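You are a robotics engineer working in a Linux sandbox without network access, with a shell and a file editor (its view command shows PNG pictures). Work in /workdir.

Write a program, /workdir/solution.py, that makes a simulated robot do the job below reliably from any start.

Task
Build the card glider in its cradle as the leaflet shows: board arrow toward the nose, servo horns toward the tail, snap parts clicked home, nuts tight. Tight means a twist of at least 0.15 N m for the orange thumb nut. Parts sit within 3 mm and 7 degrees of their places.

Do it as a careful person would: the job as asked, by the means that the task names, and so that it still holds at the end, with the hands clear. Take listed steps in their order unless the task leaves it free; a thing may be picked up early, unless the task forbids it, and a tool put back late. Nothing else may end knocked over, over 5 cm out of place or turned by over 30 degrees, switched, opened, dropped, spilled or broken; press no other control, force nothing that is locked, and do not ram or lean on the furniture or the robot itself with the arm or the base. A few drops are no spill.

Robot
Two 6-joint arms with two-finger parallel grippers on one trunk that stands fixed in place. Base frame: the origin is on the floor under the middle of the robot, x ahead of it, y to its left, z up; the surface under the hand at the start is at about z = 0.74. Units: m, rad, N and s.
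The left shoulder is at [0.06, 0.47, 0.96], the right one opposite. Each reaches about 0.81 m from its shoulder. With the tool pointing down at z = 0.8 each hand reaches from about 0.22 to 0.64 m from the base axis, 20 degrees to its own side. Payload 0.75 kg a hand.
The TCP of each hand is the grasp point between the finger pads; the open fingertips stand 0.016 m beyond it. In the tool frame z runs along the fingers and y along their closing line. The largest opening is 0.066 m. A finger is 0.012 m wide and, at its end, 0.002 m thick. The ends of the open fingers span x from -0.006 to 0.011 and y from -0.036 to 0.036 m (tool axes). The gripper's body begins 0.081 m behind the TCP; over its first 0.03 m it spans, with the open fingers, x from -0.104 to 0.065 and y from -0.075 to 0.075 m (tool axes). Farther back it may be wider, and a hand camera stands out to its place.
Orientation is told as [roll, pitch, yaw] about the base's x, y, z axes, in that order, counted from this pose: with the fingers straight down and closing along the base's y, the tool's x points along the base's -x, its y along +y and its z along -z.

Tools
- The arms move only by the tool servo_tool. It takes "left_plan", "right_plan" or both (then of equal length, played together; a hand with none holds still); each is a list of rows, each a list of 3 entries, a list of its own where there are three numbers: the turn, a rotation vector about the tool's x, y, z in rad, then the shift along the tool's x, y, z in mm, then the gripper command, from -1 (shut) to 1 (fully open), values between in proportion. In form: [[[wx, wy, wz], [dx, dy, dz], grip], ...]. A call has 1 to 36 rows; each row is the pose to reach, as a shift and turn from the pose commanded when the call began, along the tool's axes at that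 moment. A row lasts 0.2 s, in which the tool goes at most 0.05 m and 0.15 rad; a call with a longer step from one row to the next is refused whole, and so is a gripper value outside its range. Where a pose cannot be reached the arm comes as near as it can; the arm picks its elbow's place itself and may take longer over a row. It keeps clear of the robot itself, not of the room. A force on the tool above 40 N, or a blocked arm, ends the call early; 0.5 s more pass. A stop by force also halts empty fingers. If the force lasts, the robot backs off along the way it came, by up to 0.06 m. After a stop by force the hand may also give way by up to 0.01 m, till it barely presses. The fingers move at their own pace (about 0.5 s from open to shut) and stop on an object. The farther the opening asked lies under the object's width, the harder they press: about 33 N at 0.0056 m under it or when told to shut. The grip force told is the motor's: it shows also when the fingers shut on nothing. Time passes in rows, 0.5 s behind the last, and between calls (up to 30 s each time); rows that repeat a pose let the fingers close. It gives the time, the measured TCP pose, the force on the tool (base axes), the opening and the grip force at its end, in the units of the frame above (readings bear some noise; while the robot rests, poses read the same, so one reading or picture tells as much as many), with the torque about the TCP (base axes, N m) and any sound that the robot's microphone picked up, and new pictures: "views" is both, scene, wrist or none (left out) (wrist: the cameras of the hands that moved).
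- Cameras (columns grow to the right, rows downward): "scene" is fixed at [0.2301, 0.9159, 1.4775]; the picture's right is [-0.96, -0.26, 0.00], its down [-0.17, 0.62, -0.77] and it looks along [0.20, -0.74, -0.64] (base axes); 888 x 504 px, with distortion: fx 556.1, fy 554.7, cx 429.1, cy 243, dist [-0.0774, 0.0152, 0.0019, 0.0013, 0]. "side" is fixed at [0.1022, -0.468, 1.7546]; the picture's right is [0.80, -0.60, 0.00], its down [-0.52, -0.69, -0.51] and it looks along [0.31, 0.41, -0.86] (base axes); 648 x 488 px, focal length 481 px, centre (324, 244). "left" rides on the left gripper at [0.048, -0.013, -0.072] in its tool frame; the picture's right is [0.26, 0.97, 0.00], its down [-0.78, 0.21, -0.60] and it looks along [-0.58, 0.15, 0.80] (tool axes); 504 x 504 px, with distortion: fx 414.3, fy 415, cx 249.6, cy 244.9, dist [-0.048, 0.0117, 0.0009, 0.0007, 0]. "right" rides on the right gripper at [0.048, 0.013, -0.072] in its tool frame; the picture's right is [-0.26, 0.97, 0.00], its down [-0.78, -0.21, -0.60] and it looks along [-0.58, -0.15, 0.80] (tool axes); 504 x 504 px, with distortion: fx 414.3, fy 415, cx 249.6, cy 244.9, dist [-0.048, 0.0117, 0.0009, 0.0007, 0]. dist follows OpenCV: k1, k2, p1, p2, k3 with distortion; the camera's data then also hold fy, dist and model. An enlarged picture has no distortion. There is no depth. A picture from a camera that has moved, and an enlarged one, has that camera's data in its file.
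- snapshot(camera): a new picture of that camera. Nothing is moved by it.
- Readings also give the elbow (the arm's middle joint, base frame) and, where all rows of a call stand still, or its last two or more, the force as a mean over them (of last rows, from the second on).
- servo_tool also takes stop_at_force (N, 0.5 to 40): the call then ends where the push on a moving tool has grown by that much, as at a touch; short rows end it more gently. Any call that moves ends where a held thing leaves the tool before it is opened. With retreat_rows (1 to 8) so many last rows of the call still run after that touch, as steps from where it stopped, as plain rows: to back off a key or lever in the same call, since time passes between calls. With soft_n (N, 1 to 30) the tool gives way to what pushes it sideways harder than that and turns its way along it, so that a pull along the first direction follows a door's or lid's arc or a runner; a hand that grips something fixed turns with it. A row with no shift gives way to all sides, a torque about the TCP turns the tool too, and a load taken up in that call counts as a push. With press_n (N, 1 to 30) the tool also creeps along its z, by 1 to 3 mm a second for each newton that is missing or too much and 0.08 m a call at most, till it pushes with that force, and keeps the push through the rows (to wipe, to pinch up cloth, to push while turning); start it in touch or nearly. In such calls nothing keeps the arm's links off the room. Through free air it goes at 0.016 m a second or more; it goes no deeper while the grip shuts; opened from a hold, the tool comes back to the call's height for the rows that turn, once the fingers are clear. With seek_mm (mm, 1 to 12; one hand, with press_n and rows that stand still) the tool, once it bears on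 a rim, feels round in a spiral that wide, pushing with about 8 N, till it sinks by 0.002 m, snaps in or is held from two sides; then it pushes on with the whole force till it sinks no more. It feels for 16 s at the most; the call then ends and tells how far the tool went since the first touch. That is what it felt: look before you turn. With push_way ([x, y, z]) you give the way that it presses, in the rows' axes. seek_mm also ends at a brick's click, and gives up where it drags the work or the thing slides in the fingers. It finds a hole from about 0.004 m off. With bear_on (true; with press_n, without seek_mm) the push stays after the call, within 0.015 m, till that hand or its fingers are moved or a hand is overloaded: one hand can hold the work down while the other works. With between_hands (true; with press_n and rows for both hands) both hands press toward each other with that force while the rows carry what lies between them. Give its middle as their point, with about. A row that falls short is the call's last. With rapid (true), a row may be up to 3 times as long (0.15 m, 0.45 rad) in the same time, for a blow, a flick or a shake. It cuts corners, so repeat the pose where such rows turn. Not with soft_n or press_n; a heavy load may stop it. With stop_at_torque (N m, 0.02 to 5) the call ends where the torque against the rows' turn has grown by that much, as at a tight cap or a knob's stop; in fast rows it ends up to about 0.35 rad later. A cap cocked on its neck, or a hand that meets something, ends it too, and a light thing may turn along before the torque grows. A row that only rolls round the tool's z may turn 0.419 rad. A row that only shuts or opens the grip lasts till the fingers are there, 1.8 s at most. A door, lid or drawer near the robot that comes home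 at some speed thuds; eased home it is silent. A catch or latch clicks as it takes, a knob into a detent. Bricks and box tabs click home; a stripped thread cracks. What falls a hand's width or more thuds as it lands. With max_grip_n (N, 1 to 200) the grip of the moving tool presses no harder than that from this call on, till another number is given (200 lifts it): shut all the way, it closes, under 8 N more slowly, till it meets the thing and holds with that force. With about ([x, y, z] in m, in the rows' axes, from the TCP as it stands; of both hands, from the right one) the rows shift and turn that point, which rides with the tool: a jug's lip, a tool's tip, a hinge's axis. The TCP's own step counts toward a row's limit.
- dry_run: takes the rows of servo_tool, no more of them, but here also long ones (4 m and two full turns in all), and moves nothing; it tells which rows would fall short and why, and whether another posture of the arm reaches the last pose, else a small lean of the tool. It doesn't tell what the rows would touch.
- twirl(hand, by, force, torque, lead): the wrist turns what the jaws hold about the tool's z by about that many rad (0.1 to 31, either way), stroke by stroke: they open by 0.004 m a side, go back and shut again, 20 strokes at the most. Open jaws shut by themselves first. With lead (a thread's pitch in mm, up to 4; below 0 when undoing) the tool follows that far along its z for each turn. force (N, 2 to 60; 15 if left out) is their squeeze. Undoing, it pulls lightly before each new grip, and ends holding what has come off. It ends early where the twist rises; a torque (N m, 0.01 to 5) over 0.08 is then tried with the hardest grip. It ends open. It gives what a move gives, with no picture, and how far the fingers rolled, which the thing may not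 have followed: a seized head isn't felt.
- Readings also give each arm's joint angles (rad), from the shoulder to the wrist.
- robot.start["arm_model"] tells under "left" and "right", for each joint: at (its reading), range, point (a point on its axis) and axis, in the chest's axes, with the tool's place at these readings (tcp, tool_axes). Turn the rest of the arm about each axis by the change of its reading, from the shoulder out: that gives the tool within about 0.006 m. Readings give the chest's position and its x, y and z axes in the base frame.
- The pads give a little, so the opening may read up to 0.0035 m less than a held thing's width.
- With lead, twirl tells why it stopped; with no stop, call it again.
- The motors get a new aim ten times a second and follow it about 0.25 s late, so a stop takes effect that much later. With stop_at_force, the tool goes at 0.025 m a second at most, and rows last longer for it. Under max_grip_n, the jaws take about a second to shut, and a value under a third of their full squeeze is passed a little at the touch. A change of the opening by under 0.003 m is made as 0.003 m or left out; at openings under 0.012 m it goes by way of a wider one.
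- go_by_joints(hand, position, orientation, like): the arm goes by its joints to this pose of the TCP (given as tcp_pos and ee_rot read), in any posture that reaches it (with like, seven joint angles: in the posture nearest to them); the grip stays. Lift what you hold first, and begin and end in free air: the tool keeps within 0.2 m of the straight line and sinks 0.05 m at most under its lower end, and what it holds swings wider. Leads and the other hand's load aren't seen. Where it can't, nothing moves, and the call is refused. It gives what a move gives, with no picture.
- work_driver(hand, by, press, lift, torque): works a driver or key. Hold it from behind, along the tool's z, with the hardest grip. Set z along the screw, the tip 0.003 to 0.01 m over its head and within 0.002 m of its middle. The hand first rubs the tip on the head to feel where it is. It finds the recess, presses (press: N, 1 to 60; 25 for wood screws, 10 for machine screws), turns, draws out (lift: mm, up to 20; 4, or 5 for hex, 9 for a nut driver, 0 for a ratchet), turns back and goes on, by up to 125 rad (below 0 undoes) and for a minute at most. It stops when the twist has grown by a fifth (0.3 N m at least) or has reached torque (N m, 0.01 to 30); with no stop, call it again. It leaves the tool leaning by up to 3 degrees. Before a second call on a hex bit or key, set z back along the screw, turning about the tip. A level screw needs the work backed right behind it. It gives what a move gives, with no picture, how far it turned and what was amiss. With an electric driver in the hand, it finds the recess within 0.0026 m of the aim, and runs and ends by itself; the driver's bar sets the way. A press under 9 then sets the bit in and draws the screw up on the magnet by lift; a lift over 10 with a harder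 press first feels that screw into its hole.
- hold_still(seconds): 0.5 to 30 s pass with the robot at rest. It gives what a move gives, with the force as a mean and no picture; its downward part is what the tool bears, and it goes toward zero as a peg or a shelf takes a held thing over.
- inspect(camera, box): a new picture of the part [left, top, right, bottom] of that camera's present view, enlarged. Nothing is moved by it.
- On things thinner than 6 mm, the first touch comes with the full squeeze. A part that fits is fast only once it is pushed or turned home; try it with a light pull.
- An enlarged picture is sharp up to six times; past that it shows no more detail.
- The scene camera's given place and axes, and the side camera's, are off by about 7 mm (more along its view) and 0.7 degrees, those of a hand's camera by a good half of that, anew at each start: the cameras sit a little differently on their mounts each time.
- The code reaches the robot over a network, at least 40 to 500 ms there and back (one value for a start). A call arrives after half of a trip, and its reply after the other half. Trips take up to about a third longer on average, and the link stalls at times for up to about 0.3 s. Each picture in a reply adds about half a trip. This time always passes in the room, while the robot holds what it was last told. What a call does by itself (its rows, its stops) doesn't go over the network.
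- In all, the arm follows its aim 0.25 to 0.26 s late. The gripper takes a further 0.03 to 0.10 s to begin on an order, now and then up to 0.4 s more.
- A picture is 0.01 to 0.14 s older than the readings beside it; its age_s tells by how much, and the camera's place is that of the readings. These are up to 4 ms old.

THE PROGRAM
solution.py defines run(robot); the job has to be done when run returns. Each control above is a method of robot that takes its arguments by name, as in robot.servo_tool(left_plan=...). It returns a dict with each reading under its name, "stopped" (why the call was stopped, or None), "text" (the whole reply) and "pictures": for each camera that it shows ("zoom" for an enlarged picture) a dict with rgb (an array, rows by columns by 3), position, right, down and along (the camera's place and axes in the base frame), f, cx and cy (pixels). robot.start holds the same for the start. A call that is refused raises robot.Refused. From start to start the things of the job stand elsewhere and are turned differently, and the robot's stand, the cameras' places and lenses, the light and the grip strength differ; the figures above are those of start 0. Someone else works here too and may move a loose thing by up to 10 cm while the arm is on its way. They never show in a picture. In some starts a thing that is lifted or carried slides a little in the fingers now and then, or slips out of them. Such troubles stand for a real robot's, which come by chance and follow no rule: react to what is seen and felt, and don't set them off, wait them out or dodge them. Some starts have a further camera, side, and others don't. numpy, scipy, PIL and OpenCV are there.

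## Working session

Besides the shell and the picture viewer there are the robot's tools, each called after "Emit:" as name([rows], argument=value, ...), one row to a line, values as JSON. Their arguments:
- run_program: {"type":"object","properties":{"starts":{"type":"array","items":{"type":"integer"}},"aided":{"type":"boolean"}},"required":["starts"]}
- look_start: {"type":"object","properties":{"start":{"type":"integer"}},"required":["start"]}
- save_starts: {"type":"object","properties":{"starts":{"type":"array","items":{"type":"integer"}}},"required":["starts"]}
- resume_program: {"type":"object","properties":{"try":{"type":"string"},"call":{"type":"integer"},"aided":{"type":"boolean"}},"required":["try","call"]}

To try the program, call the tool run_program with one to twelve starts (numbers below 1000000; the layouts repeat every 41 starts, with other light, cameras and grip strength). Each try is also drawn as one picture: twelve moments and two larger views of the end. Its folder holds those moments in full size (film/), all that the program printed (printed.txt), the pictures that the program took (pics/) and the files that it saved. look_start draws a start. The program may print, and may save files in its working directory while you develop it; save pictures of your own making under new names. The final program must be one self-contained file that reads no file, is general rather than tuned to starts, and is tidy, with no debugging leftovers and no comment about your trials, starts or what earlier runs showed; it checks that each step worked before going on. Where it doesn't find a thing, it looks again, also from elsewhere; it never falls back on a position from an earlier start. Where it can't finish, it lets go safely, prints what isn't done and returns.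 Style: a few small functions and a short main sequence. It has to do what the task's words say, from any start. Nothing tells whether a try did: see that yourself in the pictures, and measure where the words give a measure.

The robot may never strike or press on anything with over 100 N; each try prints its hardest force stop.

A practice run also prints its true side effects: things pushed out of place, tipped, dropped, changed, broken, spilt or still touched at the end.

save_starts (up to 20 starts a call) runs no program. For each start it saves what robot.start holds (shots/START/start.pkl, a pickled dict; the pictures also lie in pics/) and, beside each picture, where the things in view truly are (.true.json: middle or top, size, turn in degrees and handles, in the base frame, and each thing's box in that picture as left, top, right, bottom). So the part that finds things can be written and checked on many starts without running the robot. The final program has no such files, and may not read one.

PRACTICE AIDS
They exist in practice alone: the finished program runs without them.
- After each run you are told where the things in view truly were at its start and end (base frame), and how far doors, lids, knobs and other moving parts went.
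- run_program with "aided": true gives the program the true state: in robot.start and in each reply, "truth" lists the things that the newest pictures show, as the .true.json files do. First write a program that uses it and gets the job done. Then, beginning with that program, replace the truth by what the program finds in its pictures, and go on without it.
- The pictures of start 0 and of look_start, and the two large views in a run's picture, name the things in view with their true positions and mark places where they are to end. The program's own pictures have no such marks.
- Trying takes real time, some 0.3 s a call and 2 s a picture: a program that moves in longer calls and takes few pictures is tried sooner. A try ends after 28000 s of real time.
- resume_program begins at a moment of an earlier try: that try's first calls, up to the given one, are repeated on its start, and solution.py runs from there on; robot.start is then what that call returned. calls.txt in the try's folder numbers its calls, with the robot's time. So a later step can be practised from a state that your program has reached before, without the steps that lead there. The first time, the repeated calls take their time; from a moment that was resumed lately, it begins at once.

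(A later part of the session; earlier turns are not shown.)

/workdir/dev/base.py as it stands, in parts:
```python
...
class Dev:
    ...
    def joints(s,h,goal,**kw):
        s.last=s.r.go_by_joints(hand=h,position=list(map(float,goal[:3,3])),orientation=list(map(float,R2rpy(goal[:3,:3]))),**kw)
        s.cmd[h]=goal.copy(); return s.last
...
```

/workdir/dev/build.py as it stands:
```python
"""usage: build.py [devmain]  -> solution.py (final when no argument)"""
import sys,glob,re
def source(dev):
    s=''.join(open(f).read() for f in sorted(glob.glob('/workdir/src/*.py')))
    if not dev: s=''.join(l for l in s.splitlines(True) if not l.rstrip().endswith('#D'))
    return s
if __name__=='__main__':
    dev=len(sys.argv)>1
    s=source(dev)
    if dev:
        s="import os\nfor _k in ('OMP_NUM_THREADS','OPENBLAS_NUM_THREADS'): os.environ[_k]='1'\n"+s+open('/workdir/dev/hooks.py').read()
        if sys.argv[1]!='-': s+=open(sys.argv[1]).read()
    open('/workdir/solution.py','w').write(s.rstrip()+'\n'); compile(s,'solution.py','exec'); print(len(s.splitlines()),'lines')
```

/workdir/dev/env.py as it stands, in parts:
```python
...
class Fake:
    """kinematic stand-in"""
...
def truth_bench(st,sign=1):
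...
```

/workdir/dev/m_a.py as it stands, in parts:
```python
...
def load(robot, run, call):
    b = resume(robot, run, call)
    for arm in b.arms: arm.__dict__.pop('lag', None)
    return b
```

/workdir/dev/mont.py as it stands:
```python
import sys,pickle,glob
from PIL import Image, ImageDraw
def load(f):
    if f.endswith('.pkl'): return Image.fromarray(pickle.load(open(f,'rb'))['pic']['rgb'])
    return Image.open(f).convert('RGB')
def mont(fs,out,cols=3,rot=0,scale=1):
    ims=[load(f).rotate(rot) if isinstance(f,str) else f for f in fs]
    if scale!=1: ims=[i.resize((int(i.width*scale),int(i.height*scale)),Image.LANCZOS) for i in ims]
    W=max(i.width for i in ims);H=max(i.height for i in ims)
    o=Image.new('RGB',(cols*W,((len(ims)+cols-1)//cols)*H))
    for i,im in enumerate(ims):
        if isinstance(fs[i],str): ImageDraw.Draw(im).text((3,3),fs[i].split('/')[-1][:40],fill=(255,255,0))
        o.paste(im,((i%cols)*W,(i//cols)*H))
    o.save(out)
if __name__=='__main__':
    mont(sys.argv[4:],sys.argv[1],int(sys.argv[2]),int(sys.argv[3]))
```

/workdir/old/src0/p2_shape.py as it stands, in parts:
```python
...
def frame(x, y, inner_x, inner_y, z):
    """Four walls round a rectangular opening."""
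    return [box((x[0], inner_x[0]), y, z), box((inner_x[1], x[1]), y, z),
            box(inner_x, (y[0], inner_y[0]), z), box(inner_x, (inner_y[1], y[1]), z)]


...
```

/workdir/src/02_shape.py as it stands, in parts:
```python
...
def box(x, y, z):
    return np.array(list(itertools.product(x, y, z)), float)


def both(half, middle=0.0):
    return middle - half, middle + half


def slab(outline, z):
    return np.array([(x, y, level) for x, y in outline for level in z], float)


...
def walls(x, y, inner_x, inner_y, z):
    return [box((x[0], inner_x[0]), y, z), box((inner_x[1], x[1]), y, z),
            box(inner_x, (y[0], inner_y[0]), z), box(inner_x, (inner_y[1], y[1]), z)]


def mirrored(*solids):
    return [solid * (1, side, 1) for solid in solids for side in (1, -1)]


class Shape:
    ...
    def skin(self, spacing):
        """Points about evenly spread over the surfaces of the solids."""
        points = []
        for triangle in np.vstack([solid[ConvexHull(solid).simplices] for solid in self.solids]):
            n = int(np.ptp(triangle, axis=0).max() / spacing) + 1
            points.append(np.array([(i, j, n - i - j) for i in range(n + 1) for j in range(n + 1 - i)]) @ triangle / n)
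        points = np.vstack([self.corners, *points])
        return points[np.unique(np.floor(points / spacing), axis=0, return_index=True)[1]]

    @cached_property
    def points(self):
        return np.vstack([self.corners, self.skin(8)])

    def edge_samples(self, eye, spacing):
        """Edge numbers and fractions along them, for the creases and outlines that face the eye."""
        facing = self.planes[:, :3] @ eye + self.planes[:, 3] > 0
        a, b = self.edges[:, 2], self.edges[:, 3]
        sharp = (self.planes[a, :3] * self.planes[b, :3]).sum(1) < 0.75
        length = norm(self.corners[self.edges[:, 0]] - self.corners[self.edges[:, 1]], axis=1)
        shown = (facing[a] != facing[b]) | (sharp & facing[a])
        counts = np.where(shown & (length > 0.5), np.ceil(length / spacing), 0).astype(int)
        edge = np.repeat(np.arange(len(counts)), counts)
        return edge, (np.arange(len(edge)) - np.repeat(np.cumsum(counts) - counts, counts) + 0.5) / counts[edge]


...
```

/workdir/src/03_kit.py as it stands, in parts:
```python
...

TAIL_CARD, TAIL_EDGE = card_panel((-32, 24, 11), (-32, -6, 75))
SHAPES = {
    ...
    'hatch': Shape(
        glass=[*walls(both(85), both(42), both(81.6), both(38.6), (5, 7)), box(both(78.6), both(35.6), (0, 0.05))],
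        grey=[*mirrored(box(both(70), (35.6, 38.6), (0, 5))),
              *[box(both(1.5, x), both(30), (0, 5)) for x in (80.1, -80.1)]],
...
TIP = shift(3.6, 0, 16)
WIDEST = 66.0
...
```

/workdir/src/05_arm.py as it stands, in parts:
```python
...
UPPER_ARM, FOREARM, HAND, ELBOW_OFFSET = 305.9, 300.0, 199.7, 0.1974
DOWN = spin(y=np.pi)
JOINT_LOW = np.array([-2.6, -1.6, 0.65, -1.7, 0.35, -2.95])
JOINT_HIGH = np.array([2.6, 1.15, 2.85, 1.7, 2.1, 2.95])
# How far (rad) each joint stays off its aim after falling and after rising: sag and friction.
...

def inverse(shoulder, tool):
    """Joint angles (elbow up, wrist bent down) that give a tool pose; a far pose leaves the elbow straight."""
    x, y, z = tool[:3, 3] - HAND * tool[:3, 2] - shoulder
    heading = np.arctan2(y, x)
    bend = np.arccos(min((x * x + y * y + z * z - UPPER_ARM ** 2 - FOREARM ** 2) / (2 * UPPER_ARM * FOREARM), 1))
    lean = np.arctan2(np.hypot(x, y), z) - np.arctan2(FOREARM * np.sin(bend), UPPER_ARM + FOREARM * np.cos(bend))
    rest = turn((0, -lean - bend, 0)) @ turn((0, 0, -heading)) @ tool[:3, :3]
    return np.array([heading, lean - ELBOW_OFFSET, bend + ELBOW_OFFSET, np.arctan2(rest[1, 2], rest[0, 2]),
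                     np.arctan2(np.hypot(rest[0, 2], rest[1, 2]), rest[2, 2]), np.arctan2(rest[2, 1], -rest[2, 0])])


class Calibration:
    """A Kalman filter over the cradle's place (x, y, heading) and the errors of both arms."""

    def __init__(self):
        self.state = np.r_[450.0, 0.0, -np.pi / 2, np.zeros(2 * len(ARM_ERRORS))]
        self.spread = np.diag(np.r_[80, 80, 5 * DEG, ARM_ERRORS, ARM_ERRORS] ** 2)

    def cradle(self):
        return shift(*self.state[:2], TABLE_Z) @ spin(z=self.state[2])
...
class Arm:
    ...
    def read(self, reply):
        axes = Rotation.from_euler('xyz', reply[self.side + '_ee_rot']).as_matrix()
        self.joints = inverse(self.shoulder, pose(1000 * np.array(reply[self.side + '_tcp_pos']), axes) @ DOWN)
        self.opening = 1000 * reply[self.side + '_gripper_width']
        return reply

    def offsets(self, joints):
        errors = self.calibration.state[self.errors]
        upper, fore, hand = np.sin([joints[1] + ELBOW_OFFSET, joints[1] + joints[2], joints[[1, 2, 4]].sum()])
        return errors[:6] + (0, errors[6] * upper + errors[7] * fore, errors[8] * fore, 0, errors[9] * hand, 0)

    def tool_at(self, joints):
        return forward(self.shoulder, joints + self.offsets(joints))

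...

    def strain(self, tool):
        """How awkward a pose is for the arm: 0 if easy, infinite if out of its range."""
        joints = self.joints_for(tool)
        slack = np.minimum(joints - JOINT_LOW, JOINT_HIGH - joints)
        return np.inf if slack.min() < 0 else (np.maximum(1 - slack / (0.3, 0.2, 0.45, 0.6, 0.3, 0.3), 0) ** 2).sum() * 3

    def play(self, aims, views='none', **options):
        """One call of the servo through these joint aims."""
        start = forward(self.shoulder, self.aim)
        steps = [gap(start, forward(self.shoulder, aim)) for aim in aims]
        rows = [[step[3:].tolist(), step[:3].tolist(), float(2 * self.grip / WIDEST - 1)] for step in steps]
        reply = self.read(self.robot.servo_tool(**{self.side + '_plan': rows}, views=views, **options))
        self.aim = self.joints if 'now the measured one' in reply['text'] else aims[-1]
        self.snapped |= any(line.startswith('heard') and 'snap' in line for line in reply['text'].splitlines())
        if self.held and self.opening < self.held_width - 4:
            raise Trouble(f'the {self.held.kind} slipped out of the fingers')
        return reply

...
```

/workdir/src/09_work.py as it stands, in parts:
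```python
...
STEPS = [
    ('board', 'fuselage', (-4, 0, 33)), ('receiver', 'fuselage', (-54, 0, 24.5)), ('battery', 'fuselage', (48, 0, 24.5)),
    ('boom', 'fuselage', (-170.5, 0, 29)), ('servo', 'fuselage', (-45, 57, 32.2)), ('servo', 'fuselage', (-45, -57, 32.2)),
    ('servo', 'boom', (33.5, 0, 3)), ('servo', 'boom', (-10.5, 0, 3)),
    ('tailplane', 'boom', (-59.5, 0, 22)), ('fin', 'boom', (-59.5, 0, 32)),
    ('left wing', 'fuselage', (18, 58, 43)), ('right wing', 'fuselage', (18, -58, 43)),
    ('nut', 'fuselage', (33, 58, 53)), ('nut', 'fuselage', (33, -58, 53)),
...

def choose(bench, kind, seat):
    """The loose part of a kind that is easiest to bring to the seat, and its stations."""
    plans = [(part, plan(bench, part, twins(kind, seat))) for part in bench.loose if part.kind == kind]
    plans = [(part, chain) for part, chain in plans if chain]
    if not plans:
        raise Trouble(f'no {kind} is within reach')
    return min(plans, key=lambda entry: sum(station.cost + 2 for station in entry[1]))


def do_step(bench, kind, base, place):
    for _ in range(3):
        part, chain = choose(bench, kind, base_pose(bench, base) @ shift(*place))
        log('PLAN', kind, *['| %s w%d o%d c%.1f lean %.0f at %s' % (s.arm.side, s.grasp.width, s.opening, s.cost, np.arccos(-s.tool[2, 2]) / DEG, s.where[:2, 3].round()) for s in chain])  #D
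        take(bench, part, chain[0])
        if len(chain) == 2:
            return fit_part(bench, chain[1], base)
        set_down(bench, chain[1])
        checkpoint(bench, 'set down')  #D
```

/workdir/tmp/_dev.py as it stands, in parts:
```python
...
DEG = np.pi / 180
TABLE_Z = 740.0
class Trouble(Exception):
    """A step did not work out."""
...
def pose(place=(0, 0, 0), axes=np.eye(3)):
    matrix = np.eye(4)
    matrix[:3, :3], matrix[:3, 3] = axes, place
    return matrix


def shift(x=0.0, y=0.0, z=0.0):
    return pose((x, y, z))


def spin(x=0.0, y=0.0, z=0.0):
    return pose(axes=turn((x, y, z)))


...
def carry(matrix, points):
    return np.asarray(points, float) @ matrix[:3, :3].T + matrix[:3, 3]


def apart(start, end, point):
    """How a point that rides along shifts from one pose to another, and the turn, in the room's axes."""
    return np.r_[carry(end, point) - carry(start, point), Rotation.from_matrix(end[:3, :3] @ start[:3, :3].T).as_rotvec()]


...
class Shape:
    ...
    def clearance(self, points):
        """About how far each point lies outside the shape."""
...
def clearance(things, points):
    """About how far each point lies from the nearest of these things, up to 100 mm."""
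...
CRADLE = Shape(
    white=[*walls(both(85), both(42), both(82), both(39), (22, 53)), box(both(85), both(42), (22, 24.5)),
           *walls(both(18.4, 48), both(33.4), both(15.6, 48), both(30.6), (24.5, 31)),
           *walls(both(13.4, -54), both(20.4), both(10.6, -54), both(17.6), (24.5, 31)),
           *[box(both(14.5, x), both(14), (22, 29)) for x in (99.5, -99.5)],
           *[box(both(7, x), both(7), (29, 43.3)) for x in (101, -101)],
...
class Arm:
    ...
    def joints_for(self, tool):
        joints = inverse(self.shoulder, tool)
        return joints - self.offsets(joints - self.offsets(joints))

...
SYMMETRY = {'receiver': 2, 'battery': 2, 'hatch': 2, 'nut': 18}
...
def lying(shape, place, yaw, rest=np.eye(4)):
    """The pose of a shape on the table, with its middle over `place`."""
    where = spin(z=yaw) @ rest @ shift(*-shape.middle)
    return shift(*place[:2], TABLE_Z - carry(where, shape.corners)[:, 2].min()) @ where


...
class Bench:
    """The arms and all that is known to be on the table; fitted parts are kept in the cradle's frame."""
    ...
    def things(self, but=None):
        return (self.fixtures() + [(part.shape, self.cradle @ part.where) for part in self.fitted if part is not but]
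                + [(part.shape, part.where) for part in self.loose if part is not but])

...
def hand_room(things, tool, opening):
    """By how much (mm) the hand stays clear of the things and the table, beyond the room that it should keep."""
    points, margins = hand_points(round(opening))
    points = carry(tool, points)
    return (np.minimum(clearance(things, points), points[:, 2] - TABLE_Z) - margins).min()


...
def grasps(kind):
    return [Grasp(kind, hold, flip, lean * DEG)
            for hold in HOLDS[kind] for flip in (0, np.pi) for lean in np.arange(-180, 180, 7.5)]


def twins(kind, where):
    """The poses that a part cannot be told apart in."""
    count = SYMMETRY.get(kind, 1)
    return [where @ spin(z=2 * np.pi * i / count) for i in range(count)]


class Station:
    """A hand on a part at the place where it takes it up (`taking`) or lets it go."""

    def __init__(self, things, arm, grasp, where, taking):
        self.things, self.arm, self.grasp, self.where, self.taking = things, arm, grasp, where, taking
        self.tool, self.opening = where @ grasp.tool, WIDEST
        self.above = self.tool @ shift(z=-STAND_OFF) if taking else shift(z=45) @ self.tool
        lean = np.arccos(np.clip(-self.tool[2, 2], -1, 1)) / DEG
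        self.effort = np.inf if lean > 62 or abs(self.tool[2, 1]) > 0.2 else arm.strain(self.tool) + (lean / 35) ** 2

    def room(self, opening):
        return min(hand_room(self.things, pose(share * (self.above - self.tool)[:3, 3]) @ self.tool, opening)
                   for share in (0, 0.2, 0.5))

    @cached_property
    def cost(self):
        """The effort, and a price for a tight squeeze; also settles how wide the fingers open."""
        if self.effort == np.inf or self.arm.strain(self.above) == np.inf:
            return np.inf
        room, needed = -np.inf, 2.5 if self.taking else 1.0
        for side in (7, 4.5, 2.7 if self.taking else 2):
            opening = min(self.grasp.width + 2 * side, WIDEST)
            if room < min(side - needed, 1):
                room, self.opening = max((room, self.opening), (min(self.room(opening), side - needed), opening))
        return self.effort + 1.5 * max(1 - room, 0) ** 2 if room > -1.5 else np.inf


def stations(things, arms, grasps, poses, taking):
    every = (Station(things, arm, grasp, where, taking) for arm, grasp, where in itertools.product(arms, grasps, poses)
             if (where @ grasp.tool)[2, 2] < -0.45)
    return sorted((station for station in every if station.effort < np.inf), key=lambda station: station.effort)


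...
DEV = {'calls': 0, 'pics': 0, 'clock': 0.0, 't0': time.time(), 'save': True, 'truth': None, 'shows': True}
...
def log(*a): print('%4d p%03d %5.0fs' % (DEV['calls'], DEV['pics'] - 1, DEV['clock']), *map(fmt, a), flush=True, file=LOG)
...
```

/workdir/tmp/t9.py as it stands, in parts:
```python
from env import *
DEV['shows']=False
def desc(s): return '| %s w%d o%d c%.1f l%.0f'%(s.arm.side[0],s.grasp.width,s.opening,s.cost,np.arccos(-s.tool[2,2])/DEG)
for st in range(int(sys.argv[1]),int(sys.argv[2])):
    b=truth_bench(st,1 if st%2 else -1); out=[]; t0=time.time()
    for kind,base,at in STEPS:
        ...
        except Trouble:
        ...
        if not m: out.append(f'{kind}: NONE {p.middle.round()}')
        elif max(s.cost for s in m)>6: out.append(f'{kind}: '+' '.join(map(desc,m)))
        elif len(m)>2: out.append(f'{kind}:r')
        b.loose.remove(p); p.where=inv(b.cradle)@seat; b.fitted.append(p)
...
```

View /workdir/tmp/a.png

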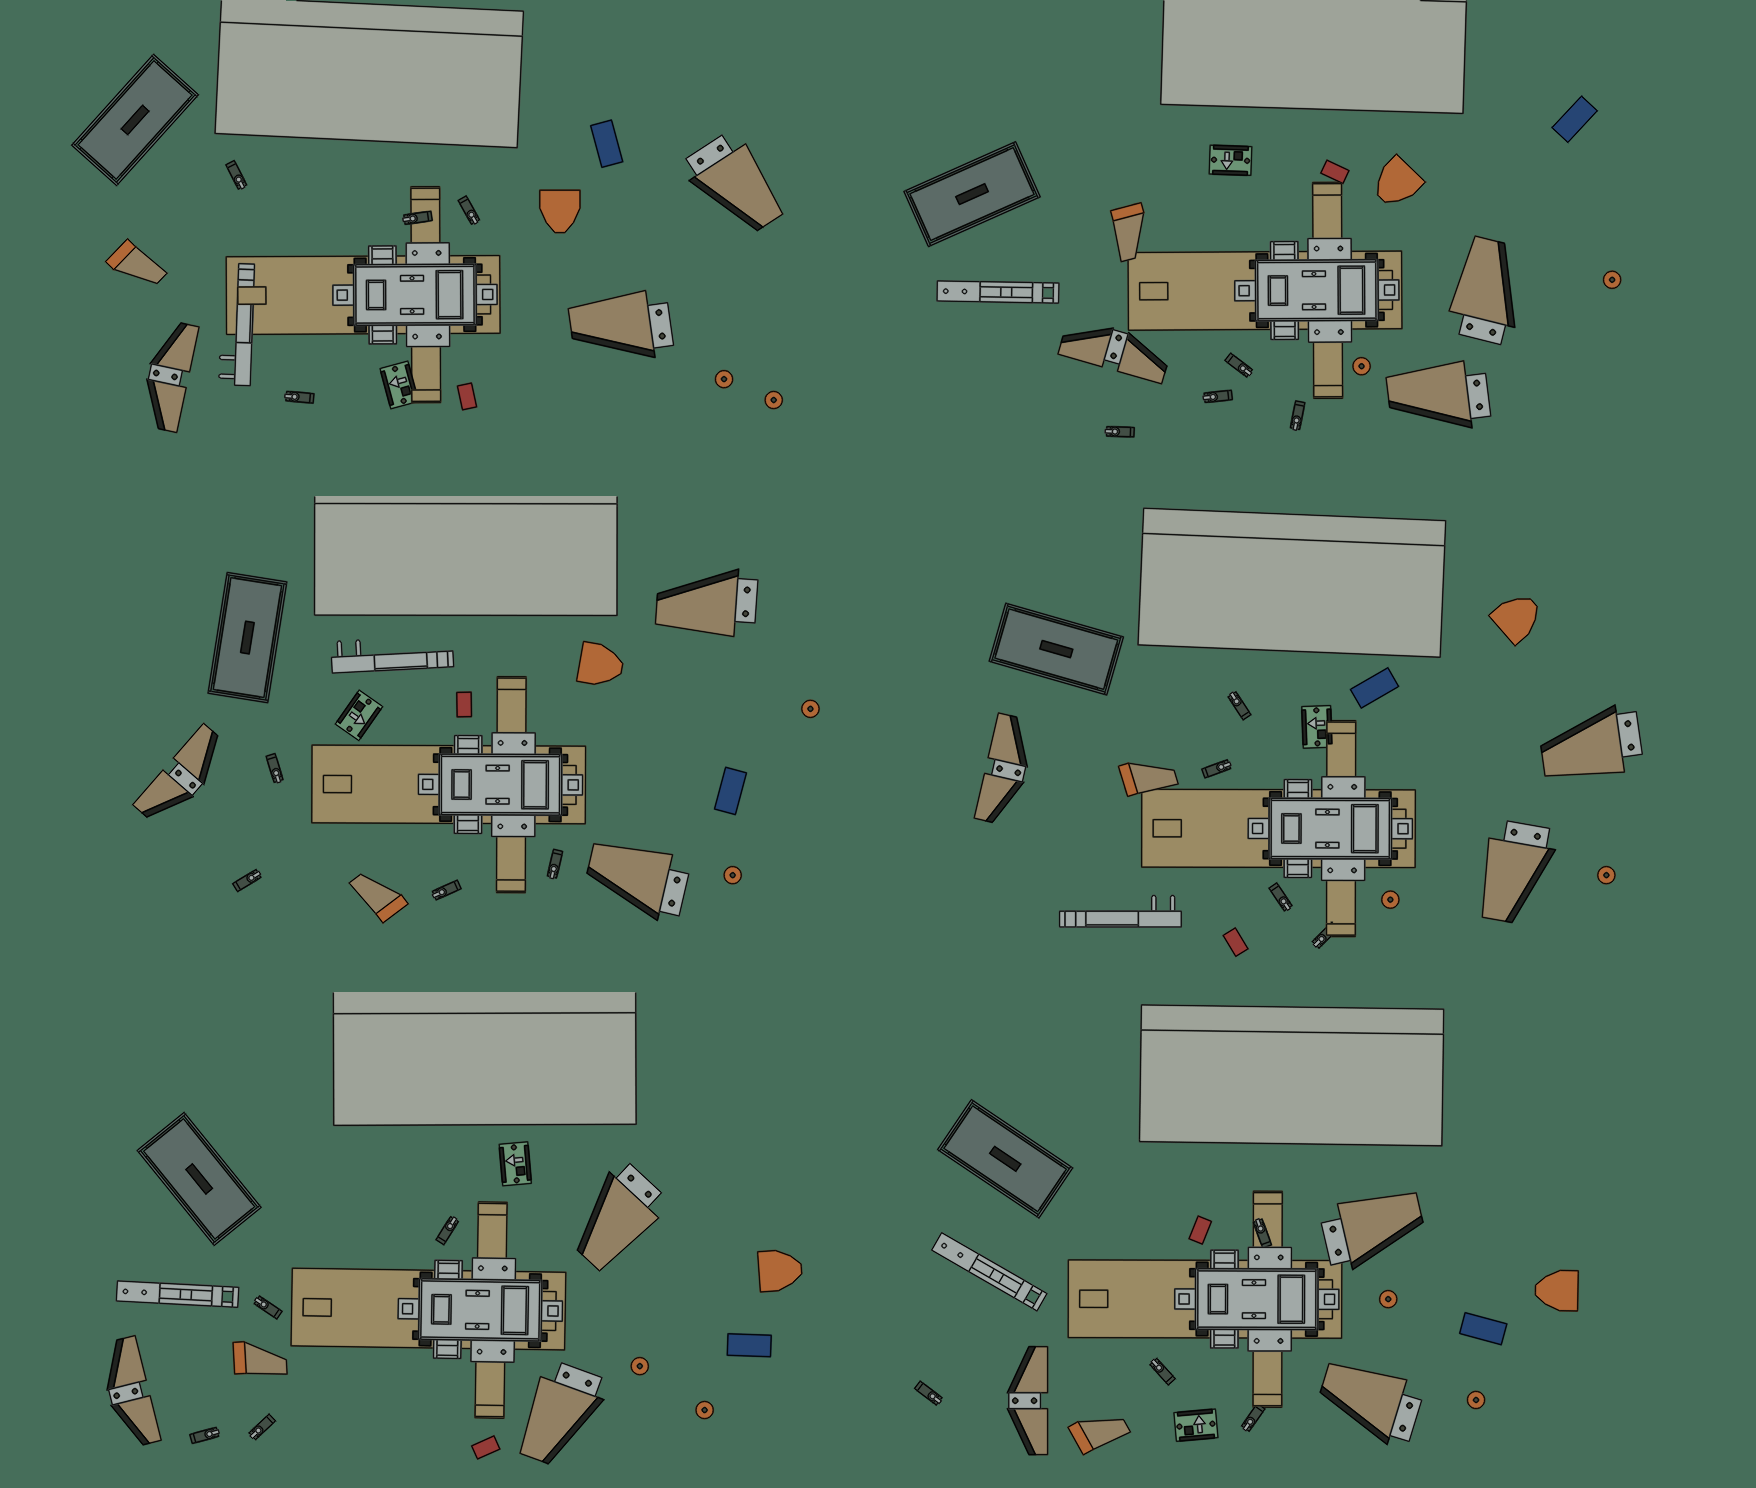

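```bash
cd /workdir/tmp && cat > t12.py <<'E'
from env import *
C=pickle.load(open('cradles.pkl','rb')); L=pickle.load(open('leaflets.pkl','rb')); C2={}; L2={}
for st in range(40):
    b=truth_bench(st); pts=np.vstack([carry(p.where,p.shape.points) for p in b.loose if p.kind not in('boom','fin')]); r=[]
    for x in (410,460):
        for y in range(-140,261,50):
            r.append((min(clearance([(CRADLE,shift(x,y,740)@spin(z=-np.pi/2))],pts).min(),3)*3-norm(np.array(C[st][:2])-(x,y))*0.3,x,y,clearance([(CRADLE,shift(x,y,740)@spin(z=-np.pi/2))],pts).min()))
    _,x,y,c=max(r); C2[st]=(x,y,-np.pi/2); d=np.clip(np.array([x,y])-C[st][:2],-25,25); L2[st]=(L[st][0]+d[0]+8,L[st][1]+d[1],L[st][2])
    print(st,len(b.loose),np.round(C[st][:2]),x,y,'%.0f'%c,end=' | ')
pickle.dump(C2,open('cradles.pkl','wb')); pickle.dump(L2,open('leaflets.pkl','wb'))
b=truth_bench(5); p=[p for p in b.loose if p.kind=='board'][0]
print()
for g in grasps('board'):
    t=p.where@g.tool
    if t[2,2]<-0.4 and t[0,2]>0.5: print('%.0f'%(np.arccos(-t[2,2])/DEG),b.arms[1].joints_for(t).tolist().__class__(np.round(b.arms[1].joints_for(t),2).tolist()))
print({k:[j['range'] for j in v['joints']] if 'joints' in v else v.keys() for k,v in b.robot.start['arm_model'].items()})
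E
timeout 200 ../dev/py t12.py
```

```text
0 16 [451.  84.] 460 60 -0 | 1 16 [400.   6.] 410 10 2 | 2 16 [419. -61.] 410 -40 3 | 3 16 [463.  40.] 460 60 4 | 4 16 [457. -34.] 460 -40 1 | 5 16 [419.  -6.] 410 10 1 | 6 16 [455.   3.] 460 10 6 | 7 16 [457.  51.] 460 60 2 | 8 16 [468.  54.] 460 60 6 | 9 16 [455.  89.] 460 110 23 | 10 16 [403. -92.] 410 -90 5 | 11 16 [407.  45.] 410 60 14 | 12 16 [460. -34.] 460 -40 7 | 13 16 [399.  32.] 410 10 6 | 14 16 [458.  68.] 460 60 0 | 15 16 [473.   8.] 460 10 2 | 16 16 [400.  -5.] 410 10 11 | 17 16 [451. -50.] 460 -40 1 | 18 16 [418.  20.] 410 10 3 | 19 16 [400. 107.] 410 110 1 | 20 16 [461. -40.] 460 -40 18 | 21 16 [434. 135.] 410 110 1 | 22 16 [466. 155.] 460 160 1 | 23 16 [411. 206.] 410 210 10 | 24 16 [474.  59.] 460 60 6 | 25 16 [467.  52.] 460 60 1 | 26 16 [468.  44.] 460 60 6 | 27 16 [454.  61.] 460 60 0 | 28 16 [410. 110.] 410 110 14 | 29 16 [449.  76.] 460 60 7 | 30 16 [405. 111.] 410 110 2 | 31 16 [464. -56.] 460 -40 7 | 32 16 [453.  74.] 460 60 13 | 33 16 [420. 108.] 410 110 2 | 34 16 [393.  96.] 410 110 6 | 35 16 [477.  51.] 460 60 2 | 36 16 [411. 103.] 410 110 20 | 37 16 [473. 138.] 460 160 10 | 38 16 [457. 110.] 460 110 2 | 39 16 [399.  16.] 410 10 5 | 
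38 [0.76, 1.22, 0.66, -0.55, 0.8, -2.18]
45 [0.78, 1.17, 0.83, -0.83, 0.66, -1.9]
52 [0.8, 1.16, 0.94, -1.16, 0.6, -1.57]
60 [0.82, 1.17, 1.0, -1.49, 0.62, -1.25]
60 [0.81, 1.16, 0.99, -1.47, 0.62, 1.86]
53 [0.79, 1.16, 0.92, -1.13, 0.61, 1.53]
45 [0.77, 1.18, 0.8, -0.8, 0.67, 1.2]
38 [0.75, 1.25, 0.59, -0.53, 0.83, 0.93]
{'left': dict_keys(['at', 'range', 'point', 'axis', 'slides', 'tcp', 'tool_axes']), 'right': dict_keys(['at', 'range', 'point', 'axis', 'slides', 'tcp', 'tool_axes'])}
```

```bash
cd /workdir/tmp && ../dev/py - <<'E'
import pickle,numpy as np
for s in (0,5):
  d=pickle.load(open(f'/workdir/shots/{s}/start.pkl','rb'))
  print(d['arm_model']['left']['range'],d['arm_model']['right']['range'], d['left_joint angles'])
E
../dev/py - <<'E'
from env import *
b=Bench(Fake(0)); print(b.arms[0].joints.round(3).tolist(),b.arms[1].joints.round(3).tolist(),b.robot.start['right_joint angles'])
E
```

```text
[[-3.05433, 3.05433], [-1.81514, 1.22173], [0.0, 0.0], [0.03491, 3.10669], [-3.05433, 3.05433], [-1.8326, 2.19911], [-3.05433, 3.05433]] [[-3.05433, 3.05433], [-1.81514, 1.22173], [0.0, 0.0], [0.03491, 3.10669], [-3.05433, 3.05433], [-1.8326, 2.19911], [-3.05433, 3.05433]] [0.897, 0.237, 0.0, 1.274, -0.002, 1.644, 0.895]
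[[-3.05433, 3.05433], [-1.81514, 1.22173], [0.0, 0.0], [0.03491, 3.10669], [-3.05433, 3.05433], [-1.8326, 2.19911], [-3.05433, 3.05433]] [[-3.05433, 3.05433], [-1.81514, 1.22173], [0.0, 0.0], [0.03491, 3.10669], [-3.05433, 3.05433], [-1.8326, 2.19911], [-3.05433, 3.05433]] [0.918, 0.349, 0.0, 1.372, 0.0, 1.44, 0.913]
[-0.897, 0.235, 1.276, 0.002, 1.644, -0.895] [0.926, 0.372, 1.332, -0.003, 1.45, 0.922] [0.925, 0.374, 0.0, 1.328, -0.002, 1.452, 0.922]
```

```bash
cd /workdir && python - <<'E'
p='src/05_arm.py'; s=open(p).read()
a=s.index('def inverse('); b=s.index('class Calibration')
s=s[:a]+'''def inverse(shoulder, tools):
    """Joint angles (elbow up, wrist bent down) for tool poses; a far pose leaves the elbow straight."""
    x, y, z = (tools[..., :3, 3] - HAND * tools[..., :3, 2] - shoulder).T
    heading = np.arctan2(y, x)
    bend = np.arccos(np.minimum((x * x + y * y + z * z - UPPER_ARM ** 2 - FOREARM ** 2) / (2 * UPPER_ARM * FOREARM), 1))
    lean = np.arctan2(np.hypot(x, y), z) - np.arctan2(FOREARM * np.sin(bend), UPPER_ARM + FOREARM * np.cos(bend))
    a, b, c = (tools[..., row, :3].T for row in range(3))
    a, b = np.cos(heading) * a + np.sin(heading) * b, np.cos(heading) * b - np.sin(heading) * a
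    a, c = np.cos(lean + bend) * a - np.sin(lean + bend) * c, np.sin(lean + bend) * a + np.cos(lean + bend) * c
    return np.array([heading, lean - ELBOW_OFFSET, bend + ELBOW_OFFSET, np.arctan2(b[2], a[2]),
                     np.arctan2(np.hypot(a[2], b[2]), c[2]), np.arctan2(c[1], -c[0])]).T


'''+s[b:]
a=s.index('    def offsets('); b=s.index('    def tool_at(')
s=s[:a]+'''    def offsets(self, joints):
        errors, (_, lift, elbow, _, pitch, _) = self.calibration.state[self.errors], joints.T
        upper, fore, hand = np.sin([lift + ELBOW_OFFSET, lift + elbow, lift + elbow + pitch])
        sag = np.array([errors[6] * upper + errors[7] * fore, errors[8] * fore, errors[9] * hand])
        return errors[:6] + sag.T @ np.eye(6)[[1, 2, 4]]

'''+s[b:]
a=s.index('    def strain('); b=s.index('    def play(')
s=s[:a]+'''    def strain(self, tools):
        """How awkward poses are for the arm: 0 if easy, infinite if out of its range."""
        joints = self.joints_for(tools)
        slack = np.minimum(joints - JOINT_LOW, JOINT_HIGH - joints)
        strain = 3 * (np.maximum(1 - slack / (0.3, 0.2, 0.45, 0.6, 0.3, 0.3), 0) ** 2).sum(-1)
        return np.where(slack.min(-1) < 0, np.inf, strain)

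'''+s[b:]
s=s.replace("JOINT_HIGH = np.array([2.6, 1.15,","JOINT_HIGH = np.array([2.6, 1.19,")
s=s.replace("""        self.opening = 1000 * reply[self.side + '_gripper_width']
""","""        self.opening, self.lift = 1000 * reply[self.side + '_gripper_width'], reply[self.side + '_force'][2]
""")
open(p,'w').write(s)
p='src/03_kit.py'; s=open(p).read()
s=s.replace("""        glass=[*walls(both(85), both(42), both(81.6), both(38.6), (5, 7)), box(both(78.6), both(35.6), (0, 0.05))],
""","""        glass=[*mirrored(hatch_rim([(85, 42), (-85, 42)])), *[hatch_rim([(x, 42), (x, -42)]) for x in (85, -85)],
               box(both(78.6), both(35.6), (0, 0.05))],
""")
s=s.replace("""TAIL_CARD, TAIL_EDGE =""","""def hatch_rim(ends):
    \"\"\"One side of the clear lid, cut back so that the lip shows through it.\"\"\"
    return np.vstack([slab(ends, (5, 7)), slab(ends - 3.4 * np.sign(ends), (5,))])


TAIL_CARD, TAIL_EDGE =""")
open(p,'w').write(s)
E
cat > src/08_plan.py <<'E'
# ---------------------------------------------------------------- choosing how to take a part

# The middle between the pads, the axis along which they close, the width there, how far the fingertips reach
# beyond the middle, and whether the hold suits fitting.
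WING_HOLDS = [((0, 0, 6), 'x', 60, 3.5, True), ((0, 0, 7.5), 'y', 28, 3, False)]
HOLDS = {
    'board': [((0, 0, 6.5), 'x', 40, 3.5, True), *[((0, y, 6.5), 'x', 40, 3.5, False) for y in (17, -17)],
              *[((x, 0, 7), 'y', 48, 3.5, False) for x in (17.5, -17.5)]],
    'receiver': [((0, 0, 13.5), 'x', 20, 5, True), ((0, 0, 13.5), 'y', 34, 5, True)],
    'battery': [((0, 0, 14), 'x', 30, 5, True), ((0, 0, 14), 'y', 60, 5, True),
                *[((0, y, 14), 'x', 30, 5, False) for y in (18, -18)]],
    'boom': [((66, 0, 13), 'y', 28, 5, True), *[((x, 0, 13), 'y', 28, 5, False) for x in (20, -35)],
             *[((x, 0, 11), 'z', 22, 7, False) for x in (11.5, -33, 55)], ((-59.5, 0, 33), 'x', 32, 4, False)],
    'servo': [((2, 0, 25), 'y', 13, 3.5, True), ((2, 0, 15), 'y', 13, 4, False), ((0, 0, 20), 'x', 38, 4, False)],
    'tailplane': [((0, 0, 7.5), 'y', 22, 3, True), ((0, 0, 6), 'x', 44, 3.5, True)],
    'fin': [((0, 0, 8), 'y', 18, 4, True), ((0, 0, 7.5), 'x', 44, 4, True)],
    'left wing': WING_HOLDS, 'right wing': WING_HOLDS,
    'nut': [((0, 0, 12), 'y', 24, 4, True)],
    'hatch': [((0, 0, 15), 'y', 12, 5, True), ((0, 0, 15), 'x', 44, 5, True)],
    'nose': [((-16, 0, 12), 'y', 56, 5, True), ((0, 0, 8), 'x', 59, 4.5, False)]}
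CLOSING = {'x': spin(z=np.pi / 2), 'y': np.eye(4), 'z': spin(x=np.pi / 2)}
STAND_OFF, COST_OF_A_CARRY = 70, 7


class Grasp:
    """A way to hold a part; `tool` is the tool's pose in the part's frame. A skewed one turns the part as it shuts."""

    def __init__(self, hold, flip, lean, skew):
        middle, axis, self.width, depth, fits = hold
        self.fits, self.cost = fits and not skew, 1.0 * bool(skew) + (skew / 0.25) ** 2
        self.span = self.width / np.cos(skew) + 22 * abs(np.tan(skew))
        tool = CLOSING[axis] @ spin(y=lean)
        askew = spin(*skew * tool[:3, np.argmax(abs(np.round(np.cos([lean + np.pi / 2, np.pi / 2, lean]), 3)))] * 0)
        upright = CLOSING[axis] @ spin(y=np.round(lean / (np.pi / 2) * 0.99) * np.pi / 2)
        self.tool = (shift(*middle) @ spin(*skew * upright[:3, 2]) @ tool @ spin(z=flip) @ DOWN
                     @ shift(z=depth - 3 * abs(np.sin(2 * lean))) @ inv(TIP))


@lru_cache(None)
def grasps(kind):
    every = itertools.product(HOLDS[kind], (0, np.pi), np.arange(-180, 180, 7.5) * DEG, np.array([0, 12, -12, 24, -24]) * DEG)
    return [grasp for grasp in itertools.starmap(Grasp, every) if grasp.span < WIDEST - 5]


def twins(kind, where):
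    """The poses that a part cannot be told apart in."""
    count = SYMMETRY.get(kind, 1)
    return [where @ spin(z=2 * np.pi * i / count) for i in range(count)]


def efforts(arm, tools):
    """The price of each tool pose, from the arm's strain and the lean; the fingers have to close about level."""
    prices, lean = np.full(len(tools), np.inf, np.float32), np.arccos(np.clip(-tools[:, 2, 2], -1, 1)) / DEG
    fair = (lean < 62) & (abs(tools[:, 2, 1]) < 0.15)
    prices[fair] = arm.strain(tools[fair]) + (lean[fair] / 35) ** 2
    return prices


class Station:
    """A hand on a part at the place where it takes it up (`taking`) or lets it go."""

    def __init__(self, things, arm, grasp, where, taking):
        self.things, self.arm, self.grasp, self.where, self.tool = things, arm, grasp, where, where @ grasp.tool
        self.above = self.tool @ shift(z=-STAND_OFF) if taking else shift(z=45) @ self.tool
        room, self.opening, needed = -np.inf, WIDEST, 2.5 if taking else 1.0
        for side in (2.7 if taking else 2, 4.5, 7) if arm.strain(self.above) < np.inf else ():
            opening = min(grasp.span + 2 * side, WIDEST)
            wider = min(self.room(opening), side - needed, 1)
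            if wider < max(room, -1.5):
                break
            room, self.opening = wider, opening
        self.cost = efforts(arm, self.tool[None])[0] + grasp.cost + 1.5 * (1 - room) ** 2

    def room(self, opening):
        room = np.inf
        for share in (0, 0.2, 0.5):
            if room > -1.5:
                room = min(room, hand_room(self.things, pose(share * (self.above - self.tool)[:3, 3]) @ self.tool, opening))
        return room


def free_spots(things, part, rests):
    """Poses on free table, at places that lie well apart."""
    places = np.array(list(itertools.product(range(250, 620, 20), range(-480, 640, 20), [TABLE_Z + 5])))
    room, chosen = clearance(things, places), []
    for place in places[np.argsort(-room, kind='stable')[:(room > 28).sum()]]:
        if all(norm(place - other) > 70 for other in chosen):
            chosen.append(place)
    for rest, yaw in itertools.product(rests, range(0, 360 // SYMMETRY.get(part.kind, 1), 30)):
        where = lying(part.shape, (0, 0), yaw * DEG, rest)
        points = carry(where, part.shape.outline)[None] + np.array(chosen)[:, None] * (1, 1, 0)
        room = np.minimum(clearance(things, points.reshape(-1, 3)).reshape(len(chosen), -1), points[..., 0] - 200).min(1)
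        yield from (shift(*place[:2]) @ where for place in np.array(chosen)[room > 18])


def best_route(costs, starts, ends):
    """The cheapest series of (taking, pose, hand) from a start to an end, given costs[taking, pose, hand]."""
    to_go, layers = np.where(ends, 0, np.inf).astype(np.float32), []
    for _ in range(4):
        leaving = costs[0] + to_go[:, None]
        taking = costs[1] + (leaving.min(0) + COST_OF_A_CARRY)
        to_go = taking.min(1)
        layers.append((to_go[:starts], leaving, taking))
    carries = np.argmin([from_start.min() for from_start, _, _ in layers]) + 1
    at, route = layers[carries - 1][0].argmin(), []
    for _, leaving, taking in layers[:carries][::-1] if layers[carries - 1][0][at] < np.inf else ():
        hand = taking[at].argmin()
        route.append((1, at, hand))
        at = leaving[:, hand].argmin()
        route.append((0, at, hand))
    return route


def plan(bench, things, part, ends, fitting, spots=()):
    """The stations at which a part is in turn taken and let go on its way to one of the ends; empty if there is no way."""
    starts, every = twins(part.kind, part.where), grasps(part.kind)
    poses, tools = [*starts, *ends, *spots], np.array([grasp.tool for grasp in every])
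    prices = np.array([np.hstack([efforts(arm, where @ tools) for arm in bench.arms]) for where in poses])
    useful = np.flatnonzero((prices < np.inf).sum(0) > 1)
    hands = [(bench.arms[i // len(every)], every[i % len(every)]) for i in useful]
    costs = np.array([prices[:, useful] + np.float32([grasp.cost for _, grasp in hands])] * 2)
    is_end = np.repeat([False, True, False], [len(starts), len(ends), len(spots)])
    costs[0, :len(starts)], costs[1, is_end] = np.inf, np.inf
    costs[0][np.ix_(is_end, [fitting and not grasp.fits for _, grasp in hands])] = np.inf
    costs[1, len(starts):, [grasp.cost > 0 for _, grasp in hands]] = np.inf
    known = {}
    while hands:
        route = best_route(costs, len(starts), is_end)
        if all(key in known for key in route):
            log('plan', part.kind, costs.shape, len(known)) if DEV.get('verbose') else None  #D
            return [known[key] for key in route]
        for key in set(route) - set(known):
            known[key] = Station(things, *hands[key[2]], poses[key[1]], key[0])
            costs[key] = known[key].cost
    return []


def total_cost(stations):
    return sum(station.cost + COST_OF_A_CARRY / 2 for station in stations) or np.inf


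def plan_to_seat(bench, things, part, seat):
    """Goes straight to the seat where that is easy, else by way of the table."""
    seats = twins(part.kind, seat)
    direct = plan(bench, things, part, seats, True)
    if total_cost(direct) < 2 * COST_OF_A_CARRY + 1:
        return direct
    rests = [np.eye(4)] + [pose(axes=part.where[:3, :3])] * int(part.where[2, 2] < 0.9)
    return plan(bench, things, part, seats, True, list(free_spots(things, part, rests)))


E
python - <<'E'
p='/workdir/src/08_plan.py'; s=open(p).read()
s=s.replace("""        tool = CLOSING[axis] @ spin(y=lean)
        askew = spin(*skew * tool[:3, np.argmax(abs(np.round(np.cos([lean + np.pi / 2, np.pi / 2, lean]), 3)))] * 0)
        upright = CLOSING[axis] @ spin(y=np.round(lean / (np.pi / 2) * 0.99) * np.pi / 2)
        self.tool = (shift(*middle) @ spin(*skew * upright[:3, 2]) @ tool @ spin(z=flip) @ DOWN
""","""        face = np.pi / 2 * np.round(lean / (91 * DEG))
        self.tool = (shift(*middle) @ CLOSING[axis] @ spin(y=face) @ spin(z=skew) @ spin(y=lean - face) @ spin(z=flip) @ DOWN
""")
open(p,'w').write(s)
p='/workdir/src/02_shape.py'; s=open(p).read()
s=s.replace("""    def edge_samples(""","""    @cached_property
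    def outline(self):
        return self.skin(20)

    def edge_samples(""")
open(p,'w').write(s)
p='/workdir/src/09_work.py'; s=open(p).read()
a=s.index('def choose('); b=s.index('def do_step(')
s=s[:a]+'''def choose(bench, kind, seat):
    """The loose part of a kind that is easiest to bring to the seat, and its stations."""
    parts = [part for part in bench.loose if part.kind == kind]
    plans = [(part, plan(bench, bench.things(but=part), part, twins(kind, seat), True)) for part in parts]
    if min((total_cost(stations) for _, stations in plans), default=0) > 2 * COST_OF_A_CARRY + 1:
        plans = [(part, plan_to_seat(bench, bench.things(but=part), part, seat)) for part in parts]
    if not any(stations for _, stations in plans):
        raise Trouble(f'no {kind} is within reach')
    return min(plans, key=lambda entry: total_cost(entry[1]))


'''+s[b:]
open(p,'w').write(s)
E
sed -i "s/elif len(m)>2: out.append(f'{kind}:r')/elif len(m)>2: out.append(f'{kind}:r{len(m)\/\/2-1}')/; s/c%.1f l%.0f'%(s.arm.side\[0\],s.grasp.width,s.opening,s.cost,/c%.1f k%.0f l%.0f'%(s.arm.side[0],s.grasp.width,s.opening,s.cost,s.grasp.cost,/; s/elif max(s.cost for s in m)>6/elif max(s.cost for s in m)>8/" tmp/t9.py
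(timeout 560 dev/py tmp/t9.py 0 20 > tmp/o1.txt 2>&1 & sleep 2; timeout 560 dev/py tmp/t9.py 20 40 > tmp/o2.txt 2>&1; wait); cat tmp/o1.txt tmp/o2.txt
```

```text
0 117s boom:r1; servo: | l w13 o23 c10.1 k2 l30 | l w13 o31 c2.4 k2 l30 | l w13 o27 c0.0 k0 l0 | l w13 o27 c0.0 k0 l0; servo: | r w13 o29 c9.1 k4 l38 | r w13 o38 c5.0 k4 l38 | l w13 o27 c0.0 k0 l0 | l w13 o27 c0.0 k0 l0; fin: | l w44 o58 c0.0 k0 l1 | l w44 o58 c0.0 k0 l1 | l w44 o58 c8.0 k0 l52 | l w44 o58 c1.7 k0 l45 | l w18 o32 c0.0 k0 l0 | l w18 o32 c0.0 k0 l0; left wing:r1
1 33s fin:r1
2 24s board:r1; fin: NONE [334. 132. 750.]
3 148s boom:r2; fin: NONE [261. 382. 747.]; left wing:r1
4 53s board:r1; boom:r1; fin: | l w44 o58 c0.0 k0 l1 | l w44 o58 c0.0 k0 l1 | l w44 o58 c8.0 k0 l52 | l w44 o48 c3.2 k0 l45; left wing:r1
5 26s board: | r w40 o58 c9.3 k4 l38 | r w40 o66 c5.0 k4 l37 | r w40 o54 c0.2 k0 l15 | r w40 o54 c0.6 k0 l15; fin:r1; left wing:r1
6 40s boom:r1; fin: | l w44 o58 c8.0 k0 l52 | l w44 o48 c5.3 k0 l45; left wing:r1
7 21s board:r1; receiver: NONE [622.  26. 750.]; battery:r1; fin:r1; left wing:r1; nose:r1
8 62s board:r1; receiver:r1; battery:r1; boom:r2; fin: | l w44 o58 c0.0 k0 l1 | l w44 o58 c0.0 k0 l1 | l w44 o58 c8.0 k0 l52 | l w44 o58 c1.7 k0 l45 | l w18 o32 c0.0 k0 l0 | l w18 o32 c0.0 k0 l0; left wing:r1
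20 102s board:r1; servo:r1; fin: | l w44 o58 c0.0 k0 l1 | l w44 o58 c0.0 k0 l1 | l w44 o58 c8.0 k0 l52 | l w44 o48 c3.2 k0 l45
21 26s fin:r1; left wing: | l w28 o54 c8.2 k4 l15 | l w28 o54 c4.0 k4 l15 | l w60 o66 c0.0 k0 l0 | l w60 o66 c0.1 k0 l0
22 110s board:r1; battery:r1; servo:r1; fin: | l w44 o58 c0.0 k0 l1 | l w44 o58 c0.0 k0 l1 | l w44 o58 c8.0 k0 l52 | l w44 o58 c1.7 k0 l45 | l w18 o32 c0.0 k0 l0 | l w18 o32 c0.0 k0 l0; left wing:r1; right wing:r1
23 14s battery:r1; fin:r1; left wing:r1
24 28s servo:r1; fin:r2; left wing:r1
25 112s fin: | l w44 o58 c8.8 k0 l52 | l w44 o58 c1.7 k0 l45 | l w18 o32 c0.0 k0 l0 | l w18 o32 c0.0 k0 l0; left wing:r2; nut:r1
26 45s boom:r1; fin: | l w44 o58 c8.2 k0 l52 | l w44 o58 c1.7 k0 l45 | l w18 o32 c0.0 k0 l0 | l w18 o32 c0.0 k0 l0; left wing:r1
27 92s board:r1; receiver: NONE [575.   9. 750.]; fin: | l w44 o58 c10.3 k0 l52 | l w44 o58 c1.7 k0 l45 | l w18 o32 c0.0 k0 l0 | l w18 o32 c0.0 k0 l0; left wing:r1; nose:r1
28 16s boom:r1; fin: NONE [224. 447. 746.]; left wing:r2
```

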